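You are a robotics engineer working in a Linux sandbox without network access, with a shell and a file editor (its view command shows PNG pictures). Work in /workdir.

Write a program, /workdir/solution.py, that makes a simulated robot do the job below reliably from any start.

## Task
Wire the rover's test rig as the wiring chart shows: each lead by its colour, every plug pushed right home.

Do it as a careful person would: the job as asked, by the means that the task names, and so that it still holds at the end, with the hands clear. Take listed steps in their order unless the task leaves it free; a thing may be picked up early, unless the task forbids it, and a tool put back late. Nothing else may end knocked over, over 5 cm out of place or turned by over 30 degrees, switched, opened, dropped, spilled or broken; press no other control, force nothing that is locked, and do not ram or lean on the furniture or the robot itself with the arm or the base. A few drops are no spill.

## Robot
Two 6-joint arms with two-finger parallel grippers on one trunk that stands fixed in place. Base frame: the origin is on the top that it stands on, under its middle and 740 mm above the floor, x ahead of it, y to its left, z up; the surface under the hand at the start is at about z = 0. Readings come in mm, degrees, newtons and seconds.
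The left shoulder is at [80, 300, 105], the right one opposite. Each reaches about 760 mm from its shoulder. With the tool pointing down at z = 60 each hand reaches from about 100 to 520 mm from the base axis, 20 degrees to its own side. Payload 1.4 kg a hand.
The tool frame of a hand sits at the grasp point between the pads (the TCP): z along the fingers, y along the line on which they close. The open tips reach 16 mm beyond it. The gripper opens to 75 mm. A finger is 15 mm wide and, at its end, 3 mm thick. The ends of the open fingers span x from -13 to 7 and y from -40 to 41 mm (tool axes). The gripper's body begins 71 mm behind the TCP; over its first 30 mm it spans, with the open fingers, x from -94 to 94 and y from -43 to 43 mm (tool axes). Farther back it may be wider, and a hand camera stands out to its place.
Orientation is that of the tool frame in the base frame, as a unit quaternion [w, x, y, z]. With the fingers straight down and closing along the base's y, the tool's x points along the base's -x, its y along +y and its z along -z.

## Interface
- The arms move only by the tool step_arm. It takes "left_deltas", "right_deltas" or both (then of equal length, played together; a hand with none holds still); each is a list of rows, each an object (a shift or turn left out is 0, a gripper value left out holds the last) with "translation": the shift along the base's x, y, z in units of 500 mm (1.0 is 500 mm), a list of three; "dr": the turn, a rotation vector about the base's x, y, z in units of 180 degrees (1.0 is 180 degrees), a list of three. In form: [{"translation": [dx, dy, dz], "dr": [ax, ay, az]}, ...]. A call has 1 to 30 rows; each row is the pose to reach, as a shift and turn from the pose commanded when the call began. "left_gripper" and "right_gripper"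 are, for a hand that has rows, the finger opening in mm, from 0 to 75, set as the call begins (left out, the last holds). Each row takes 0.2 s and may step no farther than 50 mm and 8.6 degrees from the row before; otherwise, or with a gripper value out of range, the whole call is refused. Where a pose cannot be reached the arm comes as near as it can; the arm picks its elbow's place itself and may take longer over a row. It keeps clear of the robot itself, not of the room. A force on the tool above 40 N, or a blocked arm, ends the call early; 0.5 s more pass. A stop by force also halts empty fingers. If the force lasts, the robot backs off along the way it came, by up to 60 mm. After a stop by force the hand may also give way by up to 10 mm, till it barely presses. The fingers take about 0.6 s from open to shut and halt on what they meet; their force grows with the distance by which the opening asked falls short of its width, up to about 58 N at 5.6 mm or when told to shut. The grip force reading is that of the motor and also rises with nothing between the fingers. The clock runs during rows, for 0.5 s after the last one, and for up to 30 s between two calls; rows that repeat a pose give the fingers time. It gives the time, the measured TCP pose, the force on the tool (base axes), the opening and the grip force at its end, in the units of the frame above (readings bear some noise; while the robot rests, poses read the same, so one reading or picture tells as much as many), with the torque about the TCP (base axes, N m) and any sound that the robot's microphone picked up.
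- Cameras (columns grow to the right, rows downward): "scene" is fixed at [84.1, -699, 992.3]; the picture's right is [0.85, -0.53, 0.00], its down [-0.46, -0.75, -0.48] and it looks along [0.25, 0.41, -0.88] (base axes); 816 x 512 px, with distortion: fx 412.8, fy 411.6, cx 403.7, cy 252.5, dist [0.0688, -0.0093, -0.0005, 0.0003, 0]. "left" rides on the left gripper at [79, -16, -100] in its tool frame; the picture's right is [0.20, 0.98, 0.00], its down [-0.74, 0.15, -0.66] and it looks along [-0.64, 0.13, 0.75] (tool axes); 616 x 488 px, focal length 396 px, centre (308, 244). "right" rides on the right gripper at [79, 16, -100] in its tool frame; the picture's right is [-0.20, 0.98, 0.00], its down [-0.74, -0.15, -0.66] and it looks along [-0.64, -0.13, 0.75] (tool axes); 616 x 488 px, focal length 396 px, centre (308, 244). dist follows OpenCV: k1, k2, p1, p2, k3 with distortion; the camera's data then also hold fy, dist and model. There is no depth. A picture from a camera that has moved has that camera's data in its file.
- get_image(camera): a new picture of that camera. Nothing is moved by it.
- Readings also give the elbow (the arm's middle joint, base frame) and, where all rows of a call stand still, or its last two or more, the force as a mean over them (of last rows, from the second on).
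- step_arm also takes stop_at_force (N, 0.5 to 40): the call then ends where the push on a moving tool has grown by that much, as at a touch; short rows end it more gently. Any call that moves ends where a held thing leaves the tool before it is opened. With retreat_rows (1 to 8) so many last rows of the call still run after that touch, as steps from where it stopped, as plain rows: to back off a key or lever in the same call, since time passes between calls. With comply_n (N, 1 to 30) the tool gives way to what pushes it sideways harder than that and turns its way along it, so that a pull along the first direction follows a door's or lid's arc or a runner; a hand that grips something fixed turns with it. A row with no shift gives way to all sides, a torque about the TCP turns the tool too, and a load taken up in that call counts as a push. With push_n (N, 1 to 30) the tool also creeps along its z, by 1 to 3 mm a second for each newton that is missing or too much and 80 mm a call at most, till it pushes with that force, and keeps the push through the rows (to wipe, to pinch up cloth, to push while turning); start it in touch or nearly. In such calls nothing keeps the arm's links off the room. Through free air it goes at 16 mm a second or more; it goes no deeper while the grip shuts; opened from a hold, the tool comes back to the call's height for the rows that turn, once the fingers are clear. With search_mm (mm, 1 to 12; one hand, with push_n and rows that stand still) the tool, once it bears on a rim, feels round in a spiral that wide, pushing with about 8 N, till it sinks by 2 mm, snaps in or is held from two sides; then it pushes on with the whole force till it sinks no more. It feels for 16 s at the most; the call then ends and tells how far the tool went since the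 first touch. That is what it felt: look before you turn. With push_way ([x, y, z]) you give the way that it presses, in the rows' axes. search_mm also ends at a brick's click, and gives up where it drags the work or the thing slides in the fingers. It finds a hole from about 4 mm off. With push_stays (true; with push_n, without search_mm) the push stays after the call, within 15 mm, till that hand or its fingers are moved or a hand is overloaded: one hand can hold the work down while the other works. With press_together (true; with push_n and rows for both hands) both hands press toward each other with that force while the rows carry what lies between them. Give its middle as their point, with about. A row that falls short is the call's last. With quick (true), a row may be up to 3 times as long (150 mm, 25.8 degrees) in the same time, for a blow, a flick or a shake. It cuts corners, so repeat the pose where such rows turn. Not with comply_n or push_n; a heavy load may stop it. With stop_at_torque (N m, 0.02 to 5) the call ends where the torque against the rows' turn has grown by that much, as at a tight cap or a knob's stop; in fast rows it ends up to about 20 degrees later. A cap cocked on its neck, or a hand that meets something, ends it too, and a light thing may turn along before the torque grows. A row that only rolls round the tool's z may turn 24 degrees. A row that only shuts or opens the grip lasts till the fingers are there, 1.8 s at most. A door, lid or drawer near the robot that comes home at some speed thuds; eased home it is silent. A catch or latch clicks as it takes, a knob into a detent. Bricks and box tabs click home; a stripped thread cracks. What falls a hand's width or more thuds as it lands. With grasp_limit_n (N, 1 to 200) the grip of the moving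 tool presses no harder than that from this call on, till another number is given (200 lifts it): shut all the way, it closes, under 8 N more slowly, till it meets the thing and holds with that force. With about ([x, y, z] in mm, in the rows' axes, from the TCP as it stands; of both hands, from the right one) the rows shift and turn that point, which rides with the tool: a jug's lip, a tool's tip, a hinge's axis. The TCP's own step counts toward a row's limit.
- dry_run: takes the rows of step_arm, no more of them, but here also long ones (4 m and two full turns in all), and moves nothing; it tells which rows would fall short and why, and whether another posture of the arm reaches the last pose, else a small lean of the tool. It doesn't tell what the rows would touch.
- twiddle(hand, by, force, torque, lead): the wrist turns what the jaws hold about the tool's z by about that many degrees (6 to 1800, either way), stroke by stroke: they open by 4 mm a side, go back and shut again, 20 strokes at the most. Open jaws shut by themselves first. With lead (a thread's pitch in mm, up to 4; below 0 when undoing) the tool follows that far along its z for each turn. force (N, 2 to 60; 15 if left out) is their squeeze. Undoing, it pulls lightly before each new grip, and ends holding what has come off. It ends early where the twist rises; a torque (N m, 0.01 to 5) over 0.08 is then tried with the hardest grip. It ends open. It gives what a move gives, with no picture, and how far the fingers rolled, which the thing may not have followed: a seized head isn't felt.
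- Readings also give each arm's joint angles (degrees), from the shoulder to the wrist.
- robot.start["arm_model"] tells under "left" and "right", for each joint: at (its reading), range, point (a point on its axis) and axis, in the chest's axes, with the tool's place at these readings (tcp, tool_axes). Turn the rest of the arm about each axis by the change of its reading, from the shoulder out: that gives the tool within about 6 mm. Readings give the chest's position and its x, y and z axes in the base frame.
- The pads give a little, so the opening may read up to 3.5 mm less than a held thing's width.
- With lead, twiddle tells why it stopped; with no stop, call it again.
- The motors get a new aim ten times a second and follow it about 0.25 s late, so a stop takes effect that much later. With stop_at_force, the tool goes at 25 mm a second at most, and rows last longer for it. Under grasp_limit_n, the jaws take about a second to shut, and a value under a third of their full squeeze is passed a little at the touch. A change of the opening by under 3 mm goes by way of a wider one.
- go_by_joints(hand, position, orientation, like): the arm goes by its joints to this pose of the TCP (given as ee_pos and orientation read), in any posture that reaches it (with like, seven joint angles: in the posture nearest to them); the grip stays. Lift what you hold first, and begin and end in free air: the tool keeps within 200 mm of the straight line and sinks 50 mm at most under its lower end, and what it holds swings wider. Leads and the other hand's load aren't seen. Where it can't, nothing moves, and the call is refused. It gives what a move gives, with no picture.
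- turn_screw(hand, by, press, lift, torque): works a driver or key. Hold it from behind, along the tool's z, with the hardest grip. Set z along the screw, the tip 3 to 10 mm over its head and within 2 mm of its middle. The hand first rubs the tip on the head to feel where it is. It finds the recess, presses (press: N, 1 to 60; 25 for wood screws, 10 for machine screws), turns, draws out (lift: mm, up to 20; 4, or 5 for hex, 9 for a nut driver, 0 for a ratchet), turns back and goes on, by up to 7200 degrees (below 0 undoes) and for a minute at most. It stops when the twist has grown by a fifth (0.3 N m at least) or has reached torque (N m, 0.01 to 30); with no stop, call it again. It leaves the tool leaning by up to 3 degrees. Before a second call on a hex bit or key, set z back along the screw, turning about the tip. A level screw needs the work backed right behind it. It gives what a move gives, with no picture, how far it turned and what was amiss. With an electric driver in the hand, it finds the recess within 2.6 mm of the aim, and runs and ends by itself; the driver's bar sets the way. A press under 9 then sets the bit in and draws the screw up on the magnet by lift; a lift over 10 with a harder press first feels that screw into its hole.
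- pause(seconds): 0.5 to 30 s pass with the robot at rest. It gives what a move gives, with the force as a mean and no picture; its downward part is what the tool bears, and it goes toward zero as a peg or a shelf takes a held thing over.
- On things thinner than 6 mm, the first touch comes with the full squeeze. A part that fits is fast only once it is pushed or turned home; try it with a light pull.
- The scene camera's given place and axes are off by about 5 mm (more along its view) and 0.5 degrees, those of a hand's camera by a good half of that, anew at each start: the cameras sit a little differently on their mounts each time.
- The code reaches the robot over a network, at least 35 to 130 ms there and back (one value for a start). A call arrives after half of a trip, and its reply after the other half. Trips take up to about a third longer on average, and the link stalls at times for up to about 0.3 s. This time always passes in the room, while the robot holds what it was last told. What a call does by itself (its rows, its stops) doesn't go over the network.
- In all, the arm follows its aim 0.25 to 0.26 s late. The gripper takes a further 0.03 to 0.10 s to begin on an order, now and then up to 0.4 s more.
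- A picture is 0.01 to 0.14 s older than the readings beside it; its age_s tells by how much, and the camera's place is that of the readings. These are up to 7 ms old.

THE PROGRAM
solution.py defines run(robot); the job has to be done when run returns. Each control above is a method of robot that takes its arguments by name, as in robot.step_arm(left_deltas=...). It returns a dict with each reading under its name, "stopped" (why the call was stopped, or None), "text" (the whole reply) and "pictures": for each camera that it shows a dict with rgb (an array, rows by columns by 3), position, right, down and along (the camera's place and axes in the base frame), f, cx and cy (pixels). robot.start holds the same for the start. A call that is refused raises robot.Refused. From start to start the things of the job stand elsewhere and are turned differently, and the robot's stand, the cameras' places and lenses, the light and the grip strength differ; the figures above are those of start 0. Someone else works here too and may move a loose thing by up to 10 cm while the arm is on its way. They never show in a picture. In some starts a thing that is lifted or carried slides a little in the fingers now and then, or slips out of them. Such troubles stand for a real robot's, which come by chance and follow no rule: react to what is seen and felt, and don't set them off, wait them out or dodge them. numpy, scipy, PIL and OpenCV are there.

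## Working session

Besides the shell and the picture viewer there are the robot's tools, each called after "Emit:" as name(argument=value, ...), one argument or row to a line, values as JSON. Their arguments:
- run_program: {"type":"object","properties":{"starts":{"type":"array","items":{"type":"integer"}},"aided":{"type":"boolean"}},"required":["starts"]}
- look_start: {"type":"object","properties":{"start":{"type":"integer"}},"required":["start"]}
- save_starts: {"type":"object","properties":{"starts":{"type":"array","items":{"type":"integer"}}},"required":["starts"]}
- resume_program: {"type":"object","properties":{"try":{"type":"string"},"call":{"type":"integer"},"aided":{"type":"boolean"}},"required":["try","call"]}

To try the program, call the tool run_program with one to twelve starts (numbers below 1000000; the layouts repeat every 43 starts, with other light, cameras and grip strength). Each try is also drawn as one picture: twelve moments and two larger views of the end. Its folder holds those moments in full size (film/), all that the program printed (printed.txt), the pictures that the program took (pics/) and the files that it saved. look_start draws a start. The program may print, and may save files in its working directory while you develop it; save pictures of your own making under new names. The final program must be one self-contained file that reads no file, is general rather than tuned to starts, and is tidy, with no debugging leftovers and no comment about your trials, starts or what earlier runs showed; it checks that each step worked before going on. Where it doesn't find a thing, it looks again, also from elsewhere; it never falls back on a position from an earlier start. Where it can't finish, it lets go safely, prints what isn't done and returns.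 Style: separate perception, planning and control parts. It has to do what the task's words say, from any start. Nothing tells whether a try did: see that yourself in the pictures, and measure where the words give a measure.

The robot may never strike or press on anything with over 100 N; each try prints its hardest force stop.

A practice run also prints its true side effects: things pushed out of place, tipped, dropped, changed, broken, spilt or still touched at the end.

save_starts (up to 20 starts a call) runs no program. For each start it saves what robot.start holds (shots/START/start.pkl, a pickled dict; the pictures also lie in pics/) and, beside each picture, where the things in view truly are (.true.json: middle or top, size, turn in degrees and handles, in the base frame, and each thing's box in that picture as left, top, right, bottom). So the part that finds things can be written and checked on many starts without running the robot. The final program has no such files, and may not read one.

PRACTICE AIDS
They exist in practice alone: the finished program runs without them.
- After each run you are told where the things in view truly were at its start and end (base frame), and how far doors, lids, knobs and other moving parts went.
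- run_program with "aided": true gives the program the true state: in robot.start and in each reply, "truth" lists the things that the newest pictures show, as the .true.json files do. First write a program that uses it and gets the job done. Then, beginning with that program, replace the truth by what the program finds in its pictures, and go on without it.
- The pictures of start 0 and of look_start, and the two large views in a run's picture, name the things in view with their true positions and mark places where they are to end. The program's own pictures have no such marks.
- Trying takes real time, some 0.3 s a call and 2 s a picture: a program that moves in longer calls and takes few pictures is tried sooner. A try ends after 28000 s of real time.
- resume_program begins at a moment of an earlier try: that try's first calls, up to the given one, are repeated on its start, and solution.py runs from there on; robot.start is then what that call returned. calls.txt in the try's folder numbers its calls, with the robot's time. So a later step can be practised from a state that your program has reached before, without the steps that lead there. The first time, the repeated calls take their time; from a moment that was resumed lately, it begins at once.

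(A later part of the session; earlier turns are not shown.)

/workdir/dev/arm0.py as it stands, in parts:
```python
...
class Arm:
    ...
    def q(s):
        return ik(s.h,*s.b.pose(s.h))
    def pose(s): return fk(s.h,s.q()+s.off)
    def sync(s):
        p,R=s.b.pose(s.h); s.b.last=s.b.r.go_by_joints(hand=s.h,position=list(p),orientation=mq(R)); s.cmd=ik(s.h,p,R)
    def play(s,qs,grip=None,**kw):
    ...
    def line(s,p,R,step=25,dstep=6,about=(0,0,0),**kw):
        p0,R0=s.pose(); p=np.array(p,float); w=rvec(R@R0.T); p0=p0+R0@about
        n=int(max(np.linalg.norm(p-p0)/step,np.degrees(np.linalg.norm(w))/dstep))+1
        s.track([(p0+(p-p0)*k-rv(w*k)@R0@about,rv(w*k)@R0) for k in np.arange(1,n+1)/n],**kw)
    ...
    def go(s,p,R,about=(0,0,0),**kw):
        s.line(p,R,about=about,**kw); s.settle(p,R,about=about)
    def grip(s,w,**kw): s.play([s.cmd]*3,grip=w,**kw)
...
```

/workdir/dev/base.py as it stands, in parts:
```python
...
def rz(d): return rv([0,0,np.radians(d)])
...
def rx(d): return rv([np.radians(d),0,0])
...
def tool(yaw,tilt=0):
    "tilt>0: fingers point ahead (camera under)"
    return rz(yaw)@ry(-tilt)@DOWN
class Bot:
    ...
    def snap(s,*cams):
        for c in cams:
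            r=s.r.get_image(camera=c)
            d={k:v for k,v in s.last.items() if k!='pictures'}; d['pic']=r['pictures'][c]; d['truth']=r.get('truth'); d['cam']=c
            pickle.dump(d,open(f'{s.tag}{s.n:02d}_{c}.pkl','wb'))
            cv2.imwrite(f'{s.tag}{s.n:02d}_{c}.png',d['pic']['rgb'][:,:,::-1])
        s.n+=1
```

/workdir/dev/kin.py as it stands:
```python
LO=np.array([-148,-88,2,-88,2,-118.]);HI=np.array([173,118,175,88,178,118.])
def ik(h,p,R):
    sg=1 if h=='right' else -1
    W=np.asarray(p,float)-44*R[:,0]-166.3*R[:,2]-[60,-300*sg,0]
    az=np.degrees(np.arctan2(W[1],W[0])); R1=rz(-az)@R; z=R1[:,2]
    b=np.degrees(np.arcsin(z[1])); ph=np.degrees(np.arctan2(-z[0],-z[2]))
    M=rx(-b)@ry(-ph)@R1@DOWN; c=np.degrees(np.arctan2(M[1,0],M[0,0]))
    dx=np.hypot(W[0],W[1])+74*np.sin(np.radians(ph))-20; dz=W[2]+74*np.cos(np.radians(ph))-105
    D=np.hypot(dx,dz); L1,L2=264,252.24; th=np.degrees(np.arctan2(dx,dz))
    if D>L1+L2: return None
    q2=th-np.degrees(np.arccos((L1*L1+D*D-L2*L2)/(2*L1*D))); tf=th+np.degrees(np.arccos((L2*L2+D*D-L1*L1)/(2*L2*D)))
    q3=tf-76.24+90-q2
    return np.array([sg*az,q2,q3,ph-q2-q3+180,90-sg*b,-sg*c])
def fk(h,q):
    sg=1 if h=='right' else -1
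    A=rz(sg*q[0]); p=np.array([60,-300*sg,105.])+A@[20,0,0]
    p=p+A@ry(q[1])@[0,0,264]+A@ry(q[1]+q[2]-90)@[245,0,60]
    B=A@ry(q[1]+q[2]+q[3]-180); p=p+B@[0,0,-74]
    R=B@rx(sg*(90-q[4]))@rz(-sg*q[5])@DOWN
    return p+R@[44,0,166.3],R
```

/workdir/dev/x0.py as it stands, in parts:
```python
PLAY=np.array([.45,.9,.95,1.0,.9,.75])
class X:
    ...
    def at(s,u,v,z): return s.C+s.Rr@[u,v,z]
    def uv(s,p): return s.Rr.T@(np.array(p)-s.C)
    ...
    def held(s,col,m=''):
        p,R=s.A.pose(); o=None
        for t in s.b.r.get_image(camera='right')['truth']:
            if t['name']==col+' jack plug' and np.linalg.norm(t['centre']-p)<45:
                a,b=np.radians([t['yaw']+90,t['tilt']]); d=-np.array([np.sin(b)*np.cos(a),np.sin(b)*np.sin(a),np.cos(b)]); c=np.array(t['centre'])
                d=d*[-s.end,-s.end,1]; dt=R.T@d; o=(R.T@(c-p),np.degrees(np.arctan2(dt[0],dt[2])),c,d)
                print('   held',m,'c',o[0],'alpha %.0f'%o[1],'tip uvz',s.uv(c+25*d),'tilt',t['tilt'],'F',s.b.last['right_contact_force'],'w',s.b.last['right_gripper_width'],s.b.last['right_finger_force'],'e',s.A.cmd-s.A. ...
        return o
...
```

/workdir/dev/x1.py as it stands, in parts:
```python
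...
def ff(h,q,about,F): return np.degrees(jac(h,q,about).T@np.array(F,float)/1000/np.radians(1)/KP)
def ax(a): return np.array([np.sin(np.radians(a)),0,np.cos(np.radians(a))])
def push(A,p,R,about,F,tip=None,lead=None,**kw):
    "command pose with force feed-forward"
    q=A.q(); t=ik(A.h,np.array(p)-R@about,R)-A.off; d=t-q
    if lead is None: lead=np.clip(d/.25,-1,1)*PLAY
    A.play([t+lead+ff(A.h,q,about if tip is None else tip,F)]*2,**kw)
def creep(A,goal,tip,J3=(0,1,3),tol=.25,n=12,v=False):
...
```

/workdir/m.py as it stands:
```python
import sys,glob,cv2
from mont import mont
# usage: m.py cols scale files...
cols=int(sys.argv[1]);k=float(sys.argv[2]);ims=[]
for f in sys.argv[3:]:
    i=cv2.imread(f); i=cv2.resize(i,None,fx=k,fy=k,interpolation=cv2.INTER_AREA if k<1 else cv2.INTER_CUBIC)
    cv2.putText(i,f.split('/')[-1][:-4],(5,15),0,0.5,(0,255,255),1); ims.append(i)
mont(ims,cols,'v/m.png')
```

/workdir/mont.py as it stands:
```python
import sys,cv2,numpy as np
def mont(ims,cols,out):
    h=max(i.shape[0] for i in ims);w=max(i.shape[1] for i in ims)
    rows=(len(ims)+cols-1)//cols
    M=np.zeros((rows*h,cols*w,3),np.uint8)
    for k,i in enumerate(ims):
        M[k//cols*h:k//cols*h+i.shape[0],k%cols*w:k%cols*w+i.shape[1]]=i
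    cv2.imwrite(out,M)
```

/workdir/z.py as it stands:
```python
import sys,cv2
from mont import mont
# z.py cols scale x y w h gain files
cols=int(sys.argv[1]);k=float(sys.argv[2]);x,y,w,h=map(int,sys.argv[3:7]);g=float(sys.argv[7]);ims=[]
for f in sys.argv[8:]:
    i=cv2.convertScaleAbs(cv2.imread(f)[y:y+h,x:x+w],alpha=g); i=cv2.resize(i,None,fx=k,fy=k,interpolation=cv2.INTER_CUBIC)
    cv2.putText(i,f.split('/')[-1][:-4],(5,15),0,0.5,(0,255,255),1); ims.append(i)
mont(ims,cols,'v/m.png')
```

View /workdir/v/m.png

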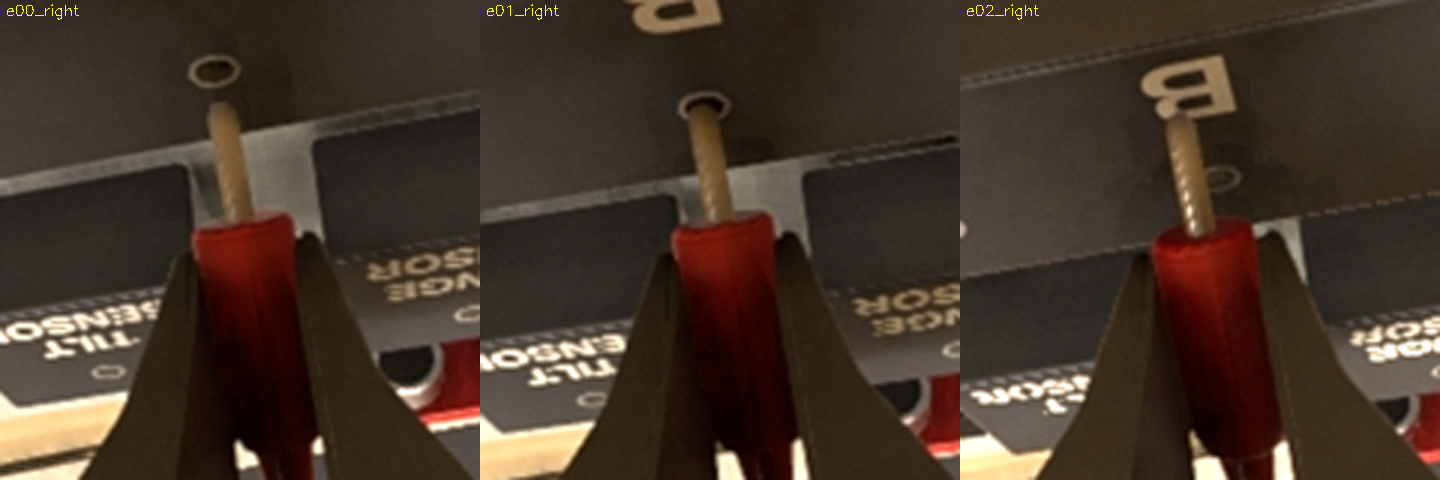

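```bash
cd /workdir; cat > dev/e17.py <<'E'
def run(robot):
    x=X(robot,); x.end=-1; A=x.A
    H=x.at(-34.8,1.4,39.5)
    for T,du,dv in ((28,0,0),(33,0,1),(33,1,0),(33,0,-1),(28,-1,1),(28,0,2)):
        print('=====',T,du,dv)
        R=tool(x.yaw,T); c,al,cw,d=x.held('red'); tip=c+25*ax(al); here=lambda a=None:(lambda p,R:p+R@(tip if a is None else a))(*A.pose())
        A.line(H+[0,0,14],R,about=tip); A.go(H+[0,0,6],R,about=tip); c,al,cw,d=x.held('red'); tip=c+25*ax(al)
        creep(A,H+x.Rr@[du,dv,3],tip,n=8)
        for k in range(14):
            cmd=A.cmd.copy(); cmd[1]=max(cmd[1]+.25,A.q()[1]+.6); A.play([cmd]); e=(A.cmd-A.q())[1]
            if e>1.25: break
        c,al,cw,d=x.held('red','touch'); x.b.snap('right')
        pin=c-3*ax(al); g0=here(pin); f=x.Rr@[0,-1,0]; S=28*np.sin(np.radians(al-T)); base=A.cmd.copy(); q0=A.q()
        A.play([base+ff('right',q0,tip,f*1.0)]); A.grip(None,grasp_limit_n=1); x.held('red','light')
        F=1.5
        for k in range(14):
            s=(here(pin)-g0)@f
            if s>S-1: break
            t=ik('right',g0+f*min(S,s+1)-R@pin,R)-A.off; lead=np.sign(t-q0)*PLAY*.8; lead[1]=.6
            A.play([t+lead+ff('right',t,pin,f*F+[0,0,-1])]); s2=(here(pin)-g0)@f
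            if s2-s<1: F+=.5
            if k%2: x.held('red','s %.1f/%.1f F %.1f dz %.1f'%(s2,S,F,(here(pin)-g0)[2]))
        c,al,cw,d=x.held('red','end'); x.b.snap('right')
        A.play([A.q()]); A.grip(0,grasp_limit_n=200); A.line(here(pin)+[0,0,25],R,about=pin); c,al,cw,d=x.held('red'); tip=c+25*ax(al)
        if al<60:
            R=tool(x.yaw,-10); A.line(x.at(-60,-8,50),R,about=tip); A.grip(None,grasp_limit_n=1); g=here(pin)
            for k in range(1,16):
                A.line(g+[0,0,-8-1.5*k]+f*k*.5,R,about=pin)
                if k>3:
                    t=[t for t in robot.get_image(camera='right')['truth'] if t['name']=='red jack plug' and t['centre'][2]>35][0]
                    if t['tilt']>71: break
            A.grip(0,grasp_limit_n=200); A.line(g+[0,0,10],R,about=pin)
E
mk(){ cat dev/base.py dev/kin.py dev/arm0.py dev/x0.py dev/x1.py dev/$1.py > solution.py; }; sed -i "s/,'F',s.b.last\['right_contact_force'\],'w'/,'w'/; s/,'e',s.A.cmd-s.A.q())/)/" dev/x0.py; sed -i "s/        print('   settle'.*/        pass/" dev/arm0.py; mk e17
```

```text
(no output)
```

Emit:
resume_program(
  try="026_start12",
  call=77,
  aided=true,
)

```text
start 12: the program ran to its end; ended at 338 s after 323 calls; force stops 0; side effects: rig red lead a is still touched; picture: runs/028_start12/film.png
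truly, at the start (base frame, mm): yellow patch lead middle [338.0, 108.0, 3.0]; yellow jack plug middle [184.0, 108.0, 6.0], turned -90.0 degrees; yellow jack plug middle [490.0, 112.0, 6.0], turned -88.0 degrees; red patch lead middle [331.0, -541.0, 3.0]; red jack plug middle [186.0, -589.0, 6.0], turned -72.0 degrees; red jack plug middle [477.0, -494.0, 6.0], turned -72.0 degrees; white patch lead middle [457.0, 88.0, 3.0]; white jack plug middle [314.0, 36.0, 6.0], turned -70.0 degrees; white jack plug middle [601.0, 142.0, 6.0], turned -70.0 degrees; green patch lead middle [478.0, -595.0, 3.0]; green jack plug middle [328.0, -564.0, 6.0], turned -96.0 degrees; green jack plug middle [625.0, -636.0, 6.0], turned -106.0 degrees; blue patch lead middle [301.0, 290.0, 3.0]; blue jack plug middle [151.0, 260.0, 6.0], turned -78.0 degrees; blue jack plug middle [451.0, 322.0, 6.0], turned -78.0 degrees; test rig middle [339.0, -196.0, 22.0], turned -96.0 degrees
truly, at the end (base frame, mm): yellow patch lead middle [338.0, 108.0, 3.0]; yellow jack plug middle [184.0, 108.0, 6.0], turned -90.0 degrees; yellow jack plug middle [490.0, 112.0, 6.0], turned -88.0 degrees; red patch lead middle [366.0, -252.0, 76.0]; red jack plug middle [299.0, -151.0, 82.0], turned -91.0 degrees; red jack plug middle [374.0, -387.0, 14.0], turned 170.0 degrees; white patch lead middle [457.0, 88.0, 3.0]; white jack plug middle [314.0, 36.0, 6.0], turned -70.0 degrees; white jack plug middle [601.0, 142.0, 6.0], turned -70.0 degrees; green patch lead middle [478.0, -595.0, 3.0]; green jack plug middle [328.0, -564.0, 6.0], turned -96.0 degrees; green jack plug middle [625.0, -636.0, 6.0], turned -106.0 degrees; blue patch lead middle [301.0, 290.0, 3.0]; blue jack plug middle [151.0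, 260.0, 6.0], turned -78.0 degrees; blue jack plug middle [451.0, 322.0, 6.0], turned -78.0 degrees; test rig middle [339.0, -195.0, 22.0], turned -96.0 degrees
9. 12. 21.]
   held touch c [-14.1   0.1  11.5] alpha 75 tip uvz [-33.8   0.9  40.3] tilt 48 w 11.0 57.0
   held light c [-14.2   0.6  11.5] alpha 75 tip uvz [-33.8   0.9  40.3] tilt 48 w 12.2 5.2
   held s 1.9/20.3 F 2.0 dz 0.4 c [-14.7  -0.9  12.2] alpha 76 tip uvz [-33.7  -0.1  40.3] tilt 48 w 12.2 6.1
   held s 2.5/20.3 F 3.0 dz 0.3 c [-15.7  -1.2  11.6] alpha 75 tip uvz [-34.    0.2  41. ] tilt 47 w 12.2 5.2
   held s 3.4/20.3 F 4.0 dz 0.4 c [-16.5  -1.3  12.1] alpha 75 tip uvz [-34.    0.2  41. ] tilt 47 w 12.2 5.4
   held s 3.8/20.3 F 5.0 dz 0.2 c [-16.9  -1.2  12.1] alpha 75 tip uvz [-34.    0.2  41. ] tilt 47 w 12.2 5.8
   held s 5.7/20.3 F 5.5 dz -0.1 c [-16.9  -1.2  11.8] alpha 75 tip uvz [-33.8  -1.8  41. ] tilt 47 w 12.2 5.8
   held s 7.5/20.3 F 6.0 dz -0.3 c [-17.7  -0.6  11.9] alpha 75 tip uvz [-34.4  -2.9  41. ] tilt 47 w 12.2 5.9
   held s 9.1/20.3 F 6.5 dz -0.3 c [-17.4  -1.   11.8] alpha 74 tip uvz [-34.2  -4.9  41. ] tilt 47 w 12.2 5.6
   held end c [-17.4  -1.   11.8] alpha 74 tip uvz [-34.2  -4.9  41. ] tilt 47 w 12.2 5.6
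   held  c [-12.6  -0.6  12.6] alpha 75 tip uvz [-37.4  -3.2  66. ] tilt 47 w 11.2 57.1
===== 28 0 2
   held  c [-11.7  -0.7  12.1] alpha 76 tip uvz [-37.2  -4.5  66.3] tilt 48 w 11.2 57.1
   held  c [-13.3  -0.5  12.2] alpha 75 tip uvz [-32.2   2.1  43.3] tilt 48 w 11.2 57.0
   creep 5 [ 2.  3. -2.]
   held touch c [-14.1   0.5  11.9] alpha 76 tip uvz [-35.7   6.4  40.6] tilt 49 w 11.2 57.4
   held light c [-14.4  -0.3  11.9] alpha 76 tip uvz [-34.4   6.6  40.6] tilt 49 w 12.0 5.6
   held s 2.3/20.7 F 2.0 dz -0.1 c [-15.3  -2.   12.4] alpha 76 tip uvz [-34.3   5.9  40.3] tilt 48 w 12.0 6.6
   held s 2.8/20.7 F 3.0 dz -0.1 c [-15.8  -1.9  12.6] alpha 75 tip uvz [-34.3   6.2  40. ] tilt 47 w 12.0 5.7
   held s 3.3/20.7 F 4.0 dz -0.2 c [-16.3  -1.9  12.8] alpha 75 tip uvz [-34.3   6.2  40. ] tilt 47 w 12.0 5.3
   held s 5.9/20.7 F 4.0 dz -0.2 c [-16.2  -1.2  11.7] alpha 75 tip uvz [-36.   3.  41.] tilt 47 w 12.0 5.2
   held s 6.8/20.7 F 5.0 dz -0.3 c [-15.8  -1.5  12.4] alpha 75 tip uvz [-35.9   2.   40. ] tilt 47 w 12.0 6.1
   held s 9.0/20.7 F 5.0 dz -0.3 c [-16.8  -1.4  13. ] alpha 75 tip uvz [-35.8   1.   40. ] tilt 47 w 12.0 6.0
   held s 11.6/20.7 F 5.5 dz -0.6 c [-16.5  -0.7  12.5] alpha 75 tip uvz [-36.8  -2.4  40.3] tilt 48 w 12.0 5.6
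   held end c [-16.5  -0.7  12.5] alpha 75 tip uvz [-36.8  -2.4  40.3] tilt 48 w 12.0 5.6
   held  c [-12.4  -3.2  12. ] alpha 76 tip uvz [-37.8  -2.5  65.3] tilt 48 w 11.0 56.8
```

```bash
cd /workdir; head -60 runs/028_start12/printed.txt | cut -c1-130; python3 z.py 6 2 250 110 120 140 1.6 runs/028_start12/e*_right.png
```

```text
===== 28 0 0
   held  c [-1.2 -0.5 16. ] alpha 64 tip uvz [-30.6   1.8  46. ] tilt 37 w 11.1 57.2
   held  c [-1.5 -1.2 17.1] alpha 65 tip uvz [-32.6   1.6  45. ] tilt 37 w 11.1 56.8
   creep 1 [-1.  1.  0.]
   held touch c [-1.5 -1.3 16.1] alpha 65 tip uvz [-33.5   1.1  39.3] tilt 38 w 11.1 56.6
   held light c [-1.9 -1.5 15.7] alpha 66 tip uvz [-33.4   0.4  39.8] tilt 40 w 12.0 5.9
   held s 3.7/16.7 F 1.5 dz -7.3 c [-7.3 -1.3 13.1] alpha 70 tip uvz [-32.9  -0.5  38.7] tilt 43 w 12.1 4.5
   held s 4.2/16.7 F 2.5 dz -7.3 c [-6.9 -1.8 12.9] alpha 69 tip uvz [-32.6  -1.1  38.4] tilt 42 w 12.1 4.7
   held s 5.4/16.7 F 3.5 dz -7.1 c [-7.7 -0.8 13.6] alpha 67 tip uvz [-33.6  -0.6  37.8] tilt 40 w 12.1 5.2
   held s 7.1/16.7 F 4.0 dz -6.5 c [-8.5 -1.1 13.6] alpha 64 tip uvz [-33.6  -0.6  38. ] tilt 37 w 12.1 4.8
   held s 9.4/16.7 F 4.5 dz -5.9 c [-9.  -1.2 13.4] alpha 60 tip uvz [-33.3  -1.1  38. ] tilt 33 w 12.1 5.0
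   held s 12.6/16.7 F 5.0 dz -6.4 c [-11.7  -0.9  13. ] alpha 57 tip uvz [-33.6  -1.   38.3] tilt 30 w 12.1 5.3
   held end c [-14.3  -0.5  11.7] alpha 43 tip uvz [-34.5   1.1  38.1] tilt 17 w 12.1 5.0
   held  c [-10.7  -2.2  10.5] alpha 45 tip uvz [-34.6   1.5  66. ] tilt 16 w 11.3 56.6
===== 33 0 1
   held  c [-15.   -1.5  12. ] alpha 63 tip uvz [-60.8  -3.1  62.3] tilt 72 w 11.3 56.6
   held  c [-11.4  -0.9  11.6] alpha 63 tip uvz [-34.3  -2.1  44.3] tilt 30 w 11.3 57.2
   creep 7 [-10. -16.  -3.]
   held touch c [-12.4  -1.3  10.9] alpha 63 tip uvz [-34.9   3.9  40.3] tilt 30 w 11.3 56.8
   held light c [-12.7  -1.5  11.9] alpha 65 tip uvz [-34.9   4.1  39.8] tilt 32 w 12.1 5.1
   held s -0.4/13.9 F 2.5 dz -1.4 c [-13.9  -1.5  11.4] alpha 68 tip uvz [-34.9   4.   40.5] tilt 35 w 12.0 5.5
   held s -0.2/13.9 F 3.5 dz -1.6 c [-12.8  -0.3  11.7] alpha 68 tip uvz [-35.7   2.6  39.8] tilt 36 w 12.0 6.0
   held s 1.4/13.9 F 4.0 dz -1.9 c [-14.3  -1.5  12.3] alpha 68 tip uvz [-35.7   2.6  39.8] tilt 36 w 12.0 5.5
   held s 4.0/13.9 F 4.5 dz -2.5 c [-15.  -1.  12.] alpha 70 tip uvz [-36.4  -0.2  40.3] tilt 38 w 12.1 5.4
   held s 9.6/13.9 F 4.5 dz -2.4 c [-13.8  -0.5  11.3] alpha 72 tip uvz [-35.6  -7.8  40.8] tilt 40 w 12.1 5.9
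   held end c [-14.8  -1.1  12.2] alpha 73 tip uvz [-34.5 -11.4  40.4] tilt 42 w 12.0 5.6
   held  c [-12.2  -2.2  12.8] alpha 74 tip uvz [-34.6 -10.1  64.1] tilt 41 w 11.1 56.2
===== 33 1 0
   held  c [-11.4  -3.3  12.3] alpha 74 tip uvz [-33.5 -11.   64.1] tilt 41 w 11.1 56.2
   held  c [-13.7  -1.1  12.1] alpha 74 tip uvz [-37.    2.7  48.1] tilt 41 w 11.1 57.2
   creep 7 [-8. -0.  5.]
   held touch c [-13.3  -0.3  11.8] alpha 74 tip uvz [-31.8   1.6  39.7] tilt 43 w 11.1 56.9
   held light c [-13.1  -0.9  11.4] alpha 74 tip uvz [-31.7   0.3  40. ] tilt 44 w 12.1 6.1
   held s 2.3/18.2 F 2.0 dz -0.1 c [-14.4  -1.5  12.3] alpha 75 tip uvz [-31.8   1.   39.4] tilt 42 w 12.1 5.4
   held s 2.6/18.2 F 3.0 dz -0.2 c [-14.7  -1.6  12.4] alpha 75 tip uvz [-31.8   1.   39.4] tilt 42 w 12.1 6.0
   held s 3.0/18.2 F 4.0 dz -0.2 c [-15.1  -1.7  12.6] alpha 75 tip uvz [-31.8   1.   39.4] tilt 42 w 12.1 5.8
   held s 3.6/18.2 F 5.0 dz -0.4 c [-14.9  -1.9  12.2] alpha 75 tip uvz [-31.7  -0.   39.4] tilt 42 w 12.1 5.6
   held s 4.6/18.2 F 6.0 dz -0.5 c [-14.8  -1.   12.2] alpha 75 tip uvz [-32.6  -1.1  39.4] tilt 42 w 12.1 5.7
   held s 6.4/18.2 F 6.5 dz -0.4 c [-15.5  -1.2  12.6] alpha 75 tip uvz [-32.5  -2.1  39.4] tilt 42 w 12.1 6.0
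   held s 7.4/18.2 F 7.5 dz -0.8 c [-16.5  -0.6  12.9] alpha 74 tip uvz [-32.5  -1.8  39.1] tilt 41 w 12.1 5.5
   held end c [-16.5  -0.6  12.9] alpha 74 tip uvz [-32.5  -1.8  39.1] tilt 41 w 12.1 5.5
   held  c [-12.1  -0.1  11.9] alpha 75 tip uvz [-33.4  -2.2  64.4] tilt 42 w 11.4 56.8
===== 33 0 -1
   held  c [-10.8  -1.3  12.2] alpha 75 tip uvz [-32.4  -3.1  63.4] tilt 42 w 11.4 56.8
   held  c [-12.9  -0.6  11.6] alpha 75 tip uvz [-32.8   1.5  44.7] tilt 43 w 11.4 57.1
   creep 7 [-1.  4.  7.]
   held touch c [-12.9  -0.   11.4] alpha 75 tip uvz [-33.8   1.1  40. ] tilt 44 w 11.4 57.3
   held light c [-13.6  -1.1  11.7] alpha 75 tip uvz [-33.8   1.1  40. ] tilt 44 w 12.0 6.3
   held s 2.0/18.7 F 2.5 dz 0.2 c [-14.5  -1.9  12.6] alpha 76 tip uvz [-32.8   1.5  39.7] tilt 43 w 12.0 5.6
   held s 2.2/18.7 F 3.5 dz 0.2 c [-14.7  -2.1  12.7] alpha 76 tip uvz [-32.8   1.5  39.7] tilt 43 w 12.0 5.7
   held s 2.6/18.7 F 4.5 dz 0.0 c [-15.1  -2.   12.8] alpha 76 tip uvz [-32.8   1.5  39.7] tilt 43 w 12.0 5.2
   held s 3.1/18.7 F 5.5 dz -0.4 c [-14.9  -2.3  12.2] alpha 76 tip uvz [-32.7   0.5  39.7] tilt 43 w 12.0 5.7
   held s 4.2/18.7 F 6.5 dz -0.5 c [-15.8  -1.3  12.7] alpha 76 tip uvz [-33.7   0.4  39.7] tilt 43 w 12.0 5.2
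   held s 7.2/18.7 F 7.0 dz -0.7 c [-16.4  -0.8  11.6] alpha 75 tip uvz [-34.4  -2.3  40.4] tilt 42 w 12.1 5.5
   held s 8.4/18.7 F 7.5 dz -0.7 c [-17.5  -0.7  12.3] alpha 74 tip uvz [-34.5  -2.   40.1] tilt 41 w 12.0 5.9
   held end c [-17.5  -0.7  12.3] alpha 74 tip uvz [-34.5  -2.   40.1] tilt 41 w 12.0 5.9
   held  c [-11.   -1.3  11.7] alpha 75 tip uvz [-36.3  -3.5  64.4] tilt 42 w 11.0 57.2
===== 28 -1 1
   held  c [-11.1  -2.3  11.8] alpha 75 tip uvz [-35.3  -3.4  64.4] tilt 42 w 11.0 57.2
   held  c [-14.4  -1.2  12.8] alpha 75 tip uvz [-33.9   1.9  45.3] tilt 48 w 11.0 57.0
```

View /workdir/v/m.png

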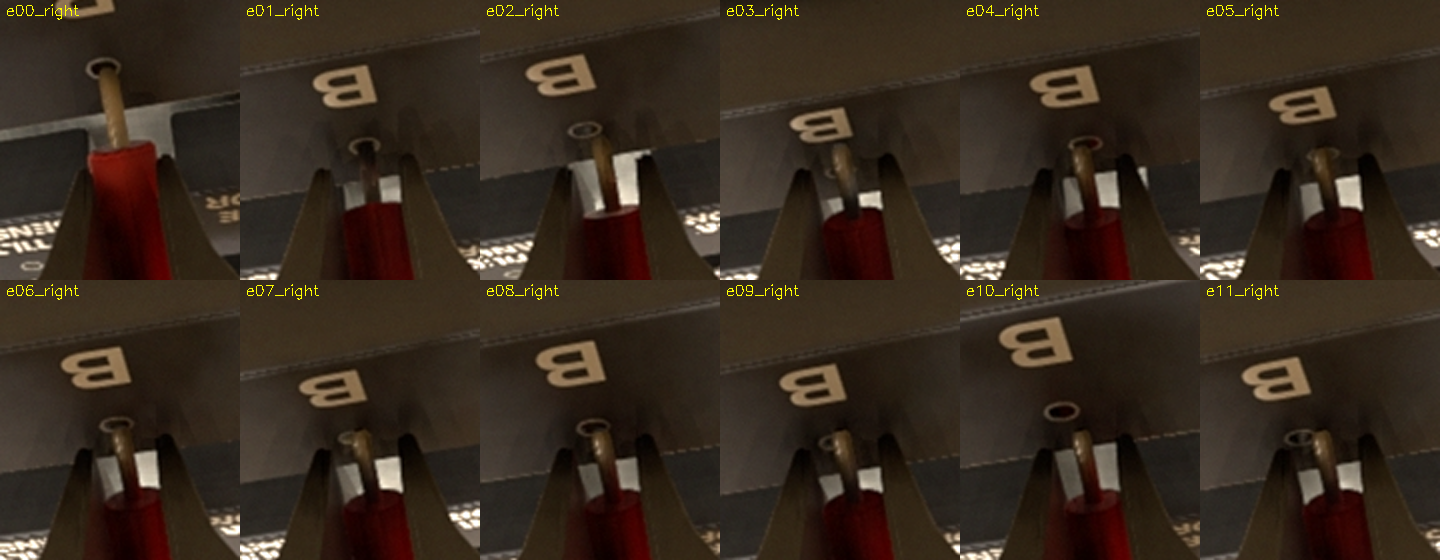

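```bash
cd /workdir; tail -2 runs/024_start12/calls.txt; cat >> dev/x1.py <<'E'
def light(A):
    for k in range(4):
        A.grip(None,grasp_limit_n=1)
        if A.b.last[A.h+'_finger_force']<7.5: return
        print('   not light',A.b.last[A.h+'_finger_force']); A.grip(0,grasp_limit_n=200)
def swivel(x,col,u,vw,yaw=0,t1=30,a1=22,zt=29,F=1.5):
    A=x.A; c,al,_,_=x.held(col); tip=c+25*ax(al); t0=min(t1,al+48); R=tool(x.yaw+yaw,t0)
    here=lambda a:(lambda p,R:p+R@a)(*A.pose())
    A.line(x.at(u,vw-8,70),R,about=tip); c,al,_,_=x.held(col); tip=c+25*ax(al)
    A.line(x.at(u,vw-8,40),R,about=tip); A.go(x.at(u,vw-5,zt),R,about=tip); c,al,_,_=x.held(col,'at wall'); x.b.snap('right')
    light(A); c,al,_,_=x.held(col,'light')
    pin=c+(10-c[2])/np.cos(np.radians(al))*ax(al); L=np.linalg.norm(c+23*ax(al)-pin); f=x.Rr@[0,1,0]; print('   pivot',pin,L)
    for k in np.linspace(0,1,9):
        t=t0+(t1-t0)*k; th=np.radians(t-(al+(a1-al)*k))
        push(A,x.at(u,vw-2-L*np.sin(th),zt+1.5+L*np.cos(th)),tool(x.yaw+yaw,t),pin,f*F); o=x.held(col,'th %.0f'%np.degrees(th)+' err '+str(x.uv(here(pin))-[u,vw-2-L*np.sin(th),zt+1.5+L*np.cos(th)]))
        if o[1]>a1-3: break
    x.b.snap('right')
    A.grip(0,grasp_limit_n=200); A.line(here(pin)-f*6,tool(x.yaw+yaw,t),about=pin); A.line(here(pin)+[0,0,35],tool(x.yaw+yaw,t),about=pin); x.b.snap('right')
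    return x.held(col,'done')
E
cat > dev/e18.py <<'E'
def run(robot):
    x=X(robot); x.end=1; A=x.A
    A.grip(0,grasp_limit_n=200)
    swivel(x,'red',132,54)
    c,al,_,_=x.held('red'); tip=c+25*ax(al)
    A.line(x.at(0,60,110),tool(x.yaw,al),about=tip); A.line(x.at(-132,82,80),tool(x.yaw,al),about=tip);A.go(x.at(-132,86,48),tool(x.yaw,al),about=tip); x.b.snap('right'); x.held('red')
    A.go(x.at(-132,86,48),tool(x.yaw+90,al),about=tip); x.b.snap('right'); x.held('red')
    A.go(x.at(-132,86,48),tool(x.yaw-50,al),about=tip); x.b.snap('right'); x.held('red')
E
mk(){ cat dev/base.py dev/kin.py dev/arm0.py dev/x0.py dev/x1.py dev/$1.py > solution.py; }; mk e18
```

```text
195 141.6 s step_arm
196 142.9 s step_arm
```

Emit:
resume_program(
  try="024_start12",
  call=196,
  aided=true,
)

```text
start 12: the program ran to its end; ended at 198 s after 63 calls; force stops 0; side effects: rig red lead b is still touched; rig red lead is still touched; picture: runs/029_start12/film.png
truly, at the start (base frame, mm): yellow patch lead middle [338.0, 108.0, 3.0]; yellow jack plug middle [184.0, 108.0, 6.0], turned -90.0 degrees; yellow jack plug middle [490.0, 112.0, 6.0], turned -88.0 degrees; red patch lead middle [331.0, -541.0, 3.0]; red jack plug middle [186.0, -589.0, 6.0], turned -72.0 degrees; red jack plug middle [477.0, -494.0, 6.0], turned -72.0 degrees; white patch lead middle [457.0, 88.0, 3.0]; white jack plug middle [314.0, 36.0, 6.0], turned -70.0 degrees; white jack plug middle [601.0, 142.0, 6.0], turned -70.0 degrees; green patch lead middle [478.0, -595.0, 3.0]; green jack plug middle [328.0, -564.0, 6.0], turned -96.0 degrees; green jack plug middle [625.0, -636.0, 6.0], turned -106.0 degrees; blue patch lead middle [301.0, 290.0, 3.0]; blue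 jack plug middle [151.0, 260.0, 6.0], turned -78.0 degrees; blue jack plug middle [451.0, 322.0, 6.0], turned -78.0 degrees; test rig middle [339.0, -196.0, 22.0], turned -96.0 degrees
truly, at the end (base frame, mm): yellow patch lead middle [338.0, 108.0, 3.0]; yellow jack plug middle [184.0, 108.0, 6.0], turned -90.0 degrees; yellow jack plug middle [490.0, 112.0, 6.0], turned -88.0 degrees; red patch lead middle [328.0, -93.0, 136.0]; red jack plug middle [283.0, -153.0, 51.0], turned -89.0 degrees; red jack plug middle [389.0, -71.0, 74.0], turned -143.0 degrees; white patch lead middle [457.0, 88.0, 3.0]; white jack plug middle [314.0, 36.0, 6.0], turned -70.0 degrees; white jack plug middle [601.0, 142.0, 6.0], turned -70.0 degrees; green patch lead middle [478.0, -595.0, 3.0]; green jack plug middle [328.0, -564.0, 6.0], turned -96.0 degrees; green jack plug middle [625.0, -636.0, 6.0], turned -106.0 degrees; blue patch lead middle [301.0, 290.0, 3.0]; blue jack plug middle [151.0, 260.0, 6.0], turned -78.0 degrees; blue jack plug middle [451.0, 322.0, 6.0], turned -78.0 degrees; test rig middle [339.0, -195.0, 22.0], turned -96.0 degrees
   held  c [-0.6 -0.9 12.7] alpha -20 tip uvz [157.3  20.5  54.3] tilt 30 w 10.9 57.3
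   held  c [-1.5 -2.6 11.7] alpha -21 tip uvz [132.6  43.6  72.3] tilt 48 w 10.9 56.8
   held at wall c [ 1.2 -2.  10.6] alpha -21 tip uvz [130.5  44.4  28.3] tilt 48 w 10.9 55.9
   held light c [ 1.9 -2.3 11. ] alpha -20 tip uvz [130.2  44.4  28.3] tilt 48 w 12.1 5.8
   pivot [ 2.2 -2.3 10. ] 24.065688475350942
   held th 48 err [ 0.   0.4 -3.4] c [ 2.6 -0.8 11.2] alpha -19 tip uvz [130.3  53.1  25. ] tilt 47 w 12.1 6.2
   held th 43 err [-0.9 -1.3 -1.7] c [ 2.4 -1.7 11.5] alpha -19 tip uvz [130.3  53.1  28. ] tilt 47 w 12.1 5.0
   held th 38 err [-0.3 -1.7 -1.7] c [ 2.3 -1.  10.9] alpha -17 tip uvz [130.2  53.5  29.3] tilt 45 w 12.1 5.0
   held th 33 err [-0.4 -2.7 -2.2] c [ 3.3 -1.1 11.1] alpha -15 tip uvz [130.2  52.9  28.7] tilt 43 w 12.1 5.2
   held th 28 err [-0.5 -3.2 -2.3] c [ 3.6 -1.1 11. ] alpha -11 tip uvz [130.1  52.6  28.6] tilt 39 w 12.1 5.4
   held th 23 err [-0.5 -3.8 -3.8] c [ 4.  -1.  11.2] alpha -8 tip uvz [130.   52.5  26.8] tilt 36 w 12.1 5.4
   held th 18 err [-0.3 -3.1 -1.3] c [ 4.7 -0.6 11. ] alpha -2 tip uvz [129.8  52.7  28.6] tilt 31 w 12.1 5.9
   held th 13 err [-0.1 -4.  -2.1] c [ 5.2 -0.3 11.7] alpha 1 tip uvz [129.5  52.5  26.9] tilt 28 w 12.1 5.7
   held th 8 err [-0.3 -3.6 -3.2] c [ 5.2 -1.2 10.9] alpha 6 tip uvz [130.4  52.7  26. ] tilt 23 w 12.1 6.1
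   held done c [10.2 -2.4 10.7] alpha 7 tip uvz [130.6  51.5  64.3] tilt 25 w 10.9 57.1
   held  c [11.  -2.5 10.2] alpha 7 tip uvz [130.7  50.5  64.3] tilt 25 w 10.9 57.1
   held  c [-2.1  1.  13.5] alpha 5 tip uvz [-134.5   98.9   44. ] tilt 1 w 10.9 56.7
   held  c [ 4.9 -4.6 13.1] alpha 6 tip uvz [-138.8   87.    47. ] tilt 1 w 10.9 57.3
   held  c [-1.4  2.5 13.5] alpha 6 tip uvz [-127.    97.5   49. ] tilt 1 w 10.9 57.2
```

```bash
cd /workdir; python3 m.py 3 0.8 runs/029_start12/e*_right.png
```

```text
(no output)
```

View /workdir/v/m.png

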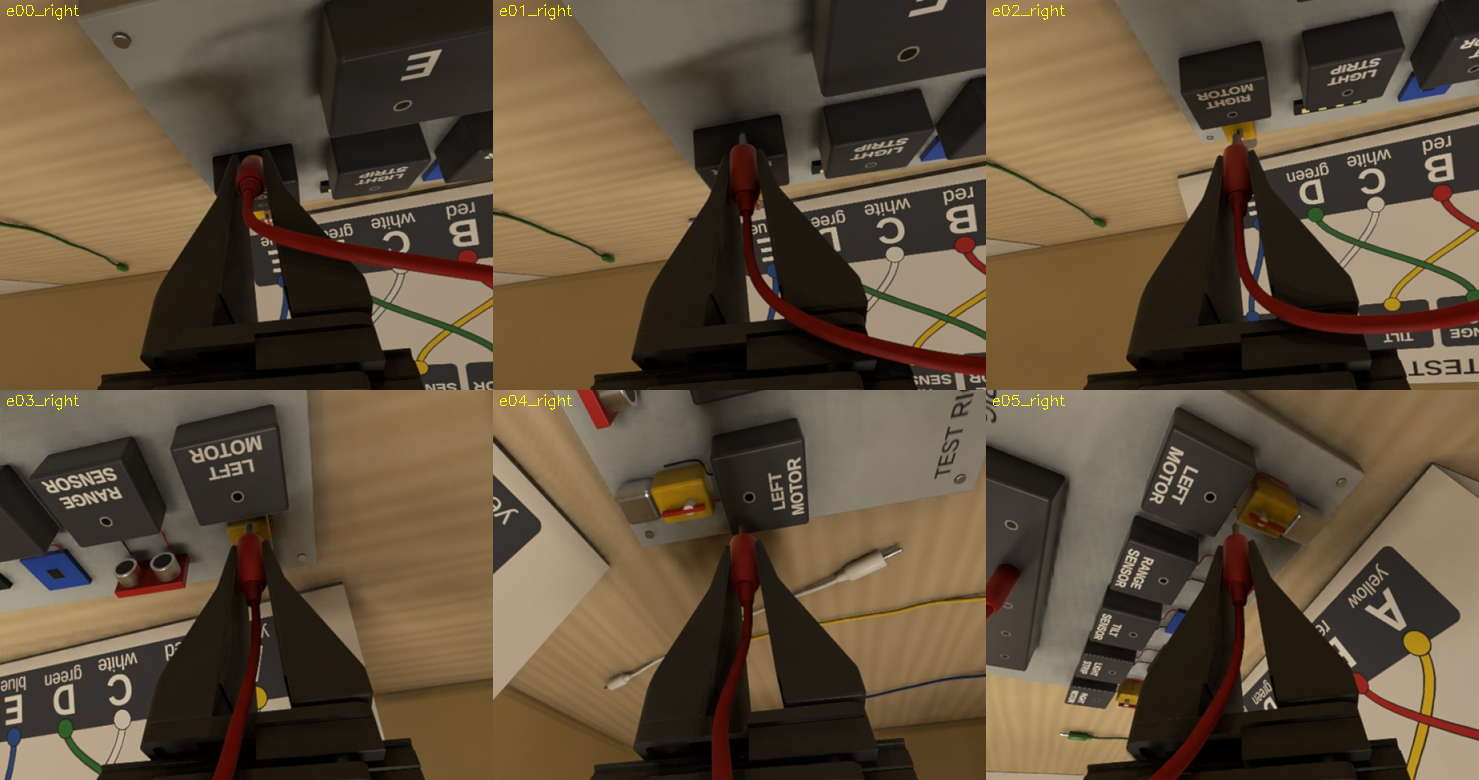

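```bash
cd /workdir; cat dev/cal1.py dev/cal2.py dev/rect.py; cat runs/004_start12/e03_right.pkl > /dev/null; python3 -c "
import pickle
d=pickle.load(open('runs/029_start12/e02_right.pkl','rb'))
print({k:v for k,v in d.items() if k not in('pic','truth','text')}); print({k:v for k,v in d['pic'].items() if k!='rgb'})
s=pickle.load(open('shots/12/start.pkl','rb')); print(s['arm_model']['right'])"
```

```text
import sys; sys.path.insert(0,'dev')
from base import *
from scipy.optimize import least_squares
np.set_printoptions(precision=2,suppress=True,linewidth=200)
D='runs/004_start12/'
# manual socket pixel picks (A..E, L,Rg,T,Li,Ri)
off={2:(0,0),3:(616,0),4:(1232,0),5:(0,488),6:(616,488),7:(1232,488),8:(0,976)}
obs={2:{4:(463,148),3:(532,148),2:(603,148),9:(345,275)},
3:{4:(762,91),3:(849,87),2:(936,83),1:(1025,79),0:(1116,74),9:(704,243),8:(821,238),6:(1064,231),5:(1187,226)},
4:{4:(1365,161),3:(1462,158),2:(1561,155),1:(1661,151),0:(1764,148),9:(1303,307),8:(1431,305),7:(1562,302),6:(1696,300),5:(1833,297)},
5:{4:(311,539),3:(403,537),2:(499,535),1:(598,532),8:(326,731)},
6:{4:(758,559),3:(846,559),2:(937,559),1:(1029,559),0:(1124,558),9:(666,742),7:(935,747),5:(1221,753)},
7:{9:(1294,600),8:(1418,593),7:(1545,586),6:(1672,579),5:(1800,571)},
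8:{4:(84,1047),3:(200,1036),2:(316,1025),1:(432,1014),0:(548,1003),9:(58,1146),8:(187,1133),7:(314,1121),6:(442,1109)}}
data={}
for k,o in obs.items():
    d=pickle.load(open(D+f'e{k:02d}_right.pkl','rb')); g=d['pic']['rgb'].astype(float).mean(2)
    pts={}
    for i,(x,y) in o.items():
        x-=off[k][0];y-=off[k][1]
        # refine by symmetry
        best=None
        for dx in np.arange(-2,2.01,.1):
            for dy in np.arange(-2,2.01,.1):
                w=cv2.getRectSubPix(g.astype(np.float32),(21,21),(x+dx,y+dy)); e=((w-w[::-1,::-1])**2).sum()
                if best is None or e<best[0]: best=(e,x+dx,y+dy)
        pts[i]=best[1:]
    data[k]=(d,pts)
def model(m):
    s1,s2,dv=36,m[0],m[1]
    return np.array([[(i-2)*s1,0,0] for i in range(5)]+[[(i-2)*s2,dv,m[2]] for i in range(5)])
Rrig=rz(-96); prig=np.array([339,-196,0.])+Rrig@[0,-45,35]
def res(x):
    M=model(x[:3]); r=[]
    for n,(k,(d,pts)) in enumerate(data.items()):
        p=d['pic']; R=np.array([p['right'],p['down'],p['along']]).T; c=p['position']
        e=x[3+6*n:9+6*n]; R=rv(e[:3])@R; c=c+e[3:]
        for i,uv in pts.items():
            q=R.T@(Rrig@M[i]+prig-c); r+=list(q[:2]/q[2]*p['f']+[p['cx']-.5,p['cy']-.5]-uv)
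        r+=list(e[:3]*1)+list(e[3:]*.005)
    return np.array(r)
s=least_squares(res,np.r_[64,80,0,np.zeros(6*len(data))])
print(s.x[:3],np.abs(s.fun).max(),s.fun.std())
for n,(k,(d,pts)) in enumerate(data.items()):
    e=s.x[3+6*n:9+6*n]; c=d['pic']['position']; t=np.array(d['right_ee_pos'])
    print(k,np.degrees(e[:3]),e[3:],'tcp err',rv(e[:3])@(t-c)+c+e[3:]-t,d['right_joint angles'])
    p=d['pic'];R=np.array([p['right'],p['down'],p['along']]).T; Rt=qmat(d['right_orientation'])
print(Rt.T@(c-t),Rt.T@R)
pickle.dump((data,s.x),open('dev/cal1.pkl','wb'))
import sys; sys.path.insert(0,'dev')
from base import *
exec(open('dev/kin.py').read())
from scipy.optimize import least_squares
np.set_printoptions(precision=2,suppress=True,linewidth=200)
def jac(h,q):
    p,R=fk(h,q);J=[]
    for i in range(6):
        p1,R1=fk(h,q+np.eye(6)[i]*.01); J.append(np.r_[(p1-p)/1000,Rot.from_matrix(R1@R.T).as_rotvec()]/np.radians(.01))
    return np.array(J).T
for s in (12,22,31):
    L=np.load(f'runs/008_start{s}/log.npy')
    for h,a in (('right',L[:56]),('left',L[56:])):
        T=np.array([jac(h,r[6:12]).T@r[18:24] for r in a]); E=np.radians(a[:,6:12]-a[:,:6])
        print(s,h,np.array([np.polyfit(E[:,j],T[:,j],1) for j in range(6)]).T.ravel())
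data,x0=pickle.load(open('dev/cal1.pkl','rb'))
def model(m):
    return np.array([[(i-2)*m[0],0,0] for i in range(5)]+[[(i-2)*m[1],m[2],0] for i in range(5)])
def res(x):
    M=model(x[:3])@rz(x[6]).T+x[3:6]; r=[]
    for k,(d,pts) in data.items():
        p=d['pic']; R=np.array([p['right'],p['down'],p['along']]).T; c=p['position']
        t=np.array(d['right_ee_pos']);Rt=qmat(d['right_orientation'])
        q=ik('right',t,Rt); t2,R2=fk('right',q+x[7:13])
        c=t2+R2@(Rt.T@(c-t)+x[13:16]); R=R2@Rt.T@R@rv(np.radians(x[16:19]))
        for i,uv in pts.items():
            q=R.T@(M[i]-c); r+=list(q[:2]/q[2]*p['f']+[p['cx']-.5,p['cy']-.5]-uv)
    return np.r_[r,x[7:13]/2*2,x[13:16]/2*2,x[16:19]/.3*2,(x[6]+96)*5]
s=least_squares(res,np.r_[36,66,82,290,-190,35,-96,np.zeros(12)])
print(s.x,s.fun[:-13].std())
import sys; sys.path.insert(0,'dev')
from base import *
data,x=pickle.load(open('dev/cal1.pkl','rb'))
Rrig=rz(-96); prig=np.array([339,-196,0.])+Rrig@[0,-45,35]
ims=[]
for n,(k,(d,pts)) in enumerate(data.items()):
  for z in ([0] if k in (3,4,6) else [0,-23] if k==2 else []):
    p=d['pic']; R=np.array([p['right'],p['down'],p['along']]).T; c=p['position']; e=x[3+6*n:9+6*n]; R=rv(e[:3])@R; c=c+e[3:]
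    U,V=np.meshgrid(np.arange(-180,180,.4),np.arange(160,-80,-.4))
    q=(np.stack([U,V,U*0+z],-1)@Rrig.T+prig-c)@R
    im=cv2.remap(p['rgb'][:,:,::-1],(q[...,0]/q[...,2]*p['f']+p['cx']-.5).astype('f4'),(q[...,1]/q[...,2]*p['f']+p['cy']-.5).astype('f4'),cv2.INTER_CUBIC)
    for u in range(-160,180,20): cv2.line(im,(int((u+180)/.4),0),(int((u+180)/.4),8),(0,255,0));cv2.putText(im,str(u),(int((u+180)/.4)-10,20),0,.35,(0,255,0))
    for v in range(-60,160,20): cv2.line(im,(0,int((160-v)/.4)),(8,int((160-v)/.4)),(0,255,0));cv2.putText(im,str(v),(10,int((160-v)/.4)+4),0,.35,(0,255,0))
    ims.append(im)
sys.path.insert(0,'.')
from mont import mont
mont(ims[:4],2,'v/m.png')
{'stopped': None, 'time': 171.5, 'left_ee_pos': [398.9, 293.4, 112.8], 'left_orientation': [-0.003, -0.003, 1.0, -0.006], 'left_contact_force': [-0.1, 0.8, 0.1], 'left_ft_torque': [0.0, 0.0, -0.04], 'left_gripper_width': 75.1, 'left_finger_force': 0.0, 'left_joint angles': [0.7, 25.2, 0.0, 76.5, 78.6, 89.3, 1.1], 'left_elbow': [192.0, 299.7, 343.9], 'right_ee_pos': [310.7, -320.6, 97.0], 'right_orientation': [0.278, 0.08, 0.957, -0.005], 'right_contact_force': [0.1, -1.1, -3.4], 'right_ft_torque': [0.02, -0.13, 0.08], 'right_gripper_width': 10.9, 'right_finger_force': 57.1, 'right_joint angles': [-5.3, -24.9, 0.0, 133.5, 39.2, 90.2, 4.2], 'right_elbow': [-33.4, -293.1, 345.1], "right joints allow a turn about the tool's z of": [120.0, -130.0], 'chest position': [-0.0, 0.0, 105.1], 'chest axes': [[1.0, 0.0, 0.0], [0.0, 1.0, 0.0], [0.0, 0.0, 1.0]], 'cam': 'right'}
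{'position': array([ 192.1, -288.3,  141.2]), 'right': array([0.3243, 0.9355, 0.1403]), 'down': array([ 0.2549, -0.2292,  0.9394]), 'along': array([ 0.911 , -0.2689, -0.3128]), 'f': 396.5, 'cx': 308.0, 'cy': 244.0, 'age_s': 0.113}
{'at': [-50.38, 3.81, 0.0, 101.59, 75.49, 90.45, -49.53], 'range': [[-148.0, 173.0], [-88.0, 118.0], [0.0, 0.0], [2.0, 175.0], [-88.0, 88.0], [2.0, 178.0], [-118.0, 118.0]], 'point': [[60.0, -300.0, -40.9], [72.8, -315.4, 0.0], [72.8, -315.4, 0.0], [83.9, -328.9, 263.5], [244.7, -523.1, 256.3], [269.2, -552.7, 181.7], [243.4, -522.0, 147.0]], 'axis': [[0.0, 0.0, 1.0], [0.7703, 0.6377, 0.0], [0.0, 0.0, 0.0], [0.7703, 0.6377, 0.0], [0.7703, 0.6377, 0.0], [-0.6376, 0.7702, 0.0154], [-0.0159, 0.0068, -0.9999]], 'slides': [False, False, False, False, False, False, False], 'tcp': [197.4, -520.5, 16.7], 'tool_axes': [[-0.9998, 0.0147, 0.016], [0.0148, 0.9999, 0.0066], [-0.0159, 0.0068, -0.9999]]}
```

```bash
cd /workdir; cat > dev/e19.py <<'E'
def run(robot):
    rng=np.random.default_rng(1); b=Bot(robot)
    A={h:Arm(b,h) for h in ('left','right')}
    for a in A.values(): a.sync()
    rig=None
    for c in ('scene','left','right'):
        for t in robot.get_image(camera=c)['truth']:
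            if t['name']=='test rig': rig=t
    if rig is None:
        a=A['left']; p,R=a.pose(); a.line([250,520,150],tool(50,10))
        rig=[t for t in robot.get_image(camera='scene')['truth'] if t['name']=='test rig'][0]
    print(rig); c=np.array(rig['centre'])*[1,1,0]; Rr=rz(rig['yaw']); h='right' if c[1]<0 else 'left'; a=A[h]; C=c+Rr@[0,-60,0]
    p,R=a.pose(); a.line(p+[0,0,25],R,grip=0); n=0; log=[]
    while n<26:
        yaw=rig['yaw']+90+rng.uniform(-100,100)*(rng.random()<.6)+rng.uniform(-15,15); t=rng.uniform(-10,42)
        p=C+Rr@[rng.uniform(-130,130),rng.uniform(10,110),rng.uniform(75,140)]; R=tool(yaw,t)@rx(rng.uniform(-8,8)); q=ik(h,p,R)
        if q is None or (q<LO+6).any() or (q>HI-6).any(): continue
        cam=p+R@[79,0,-100]
        if np.hypot(cam[0]-60,abs(cam[1])-300)<110 or p[0]>400 or np.hypot(cam[0],cam[1])<90: continue
        Rc=R@np.array([[0,1,0],[-.75,0,-.66],[-.66,0,.75]]).T
        S=np.array([C+Rr@[(i-2)*w,v,39.5] for w,v in ((36,0),(66,82)) for i in range(5)]); Q=(S-cam)@Rc; uv=Q[:,:2]/Q[:,2:]*396
        vis=(np.abs(uv[:,0])<270)&(np.abs(uv[:,1])<215)&(np.abs(uv[:,0])>(uv[:,1]+75)*.75)
        if vis.sum()<6 or vis[:5].sum()<2 or vis[5:].sum()<2: continue
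        if min(fk(h,a.cmd+(q-a.cmd)*k)[0][2] for k in np.linspace(0,1,9))<68: continue
        n+=1; s=rng.choice([-1,1],6)*np.array([2,2.2,2.5,4,4,4])
        for d in (1,-1):
            a.play([q+s*d]); q0=a.q(); a.play([q]*2); r=robot.get_image(camera=h)
            log.append(dict(h=h,cmd=a.cmd,q=a.q(),q0=q0,pic=r['pictures'][h],rig=rig,last={k:v for k,v in b.last.items() if k!='pictures'}))
    pickle.dump(log,open('log.pkl','wb'))
E
mk(){ cat dev/base.py dev/kin.py dev/arm0.py dev/x0.py dev/x1.py dev/$1.py > solution.py; }; mk e19
```

```text
(no output)
```

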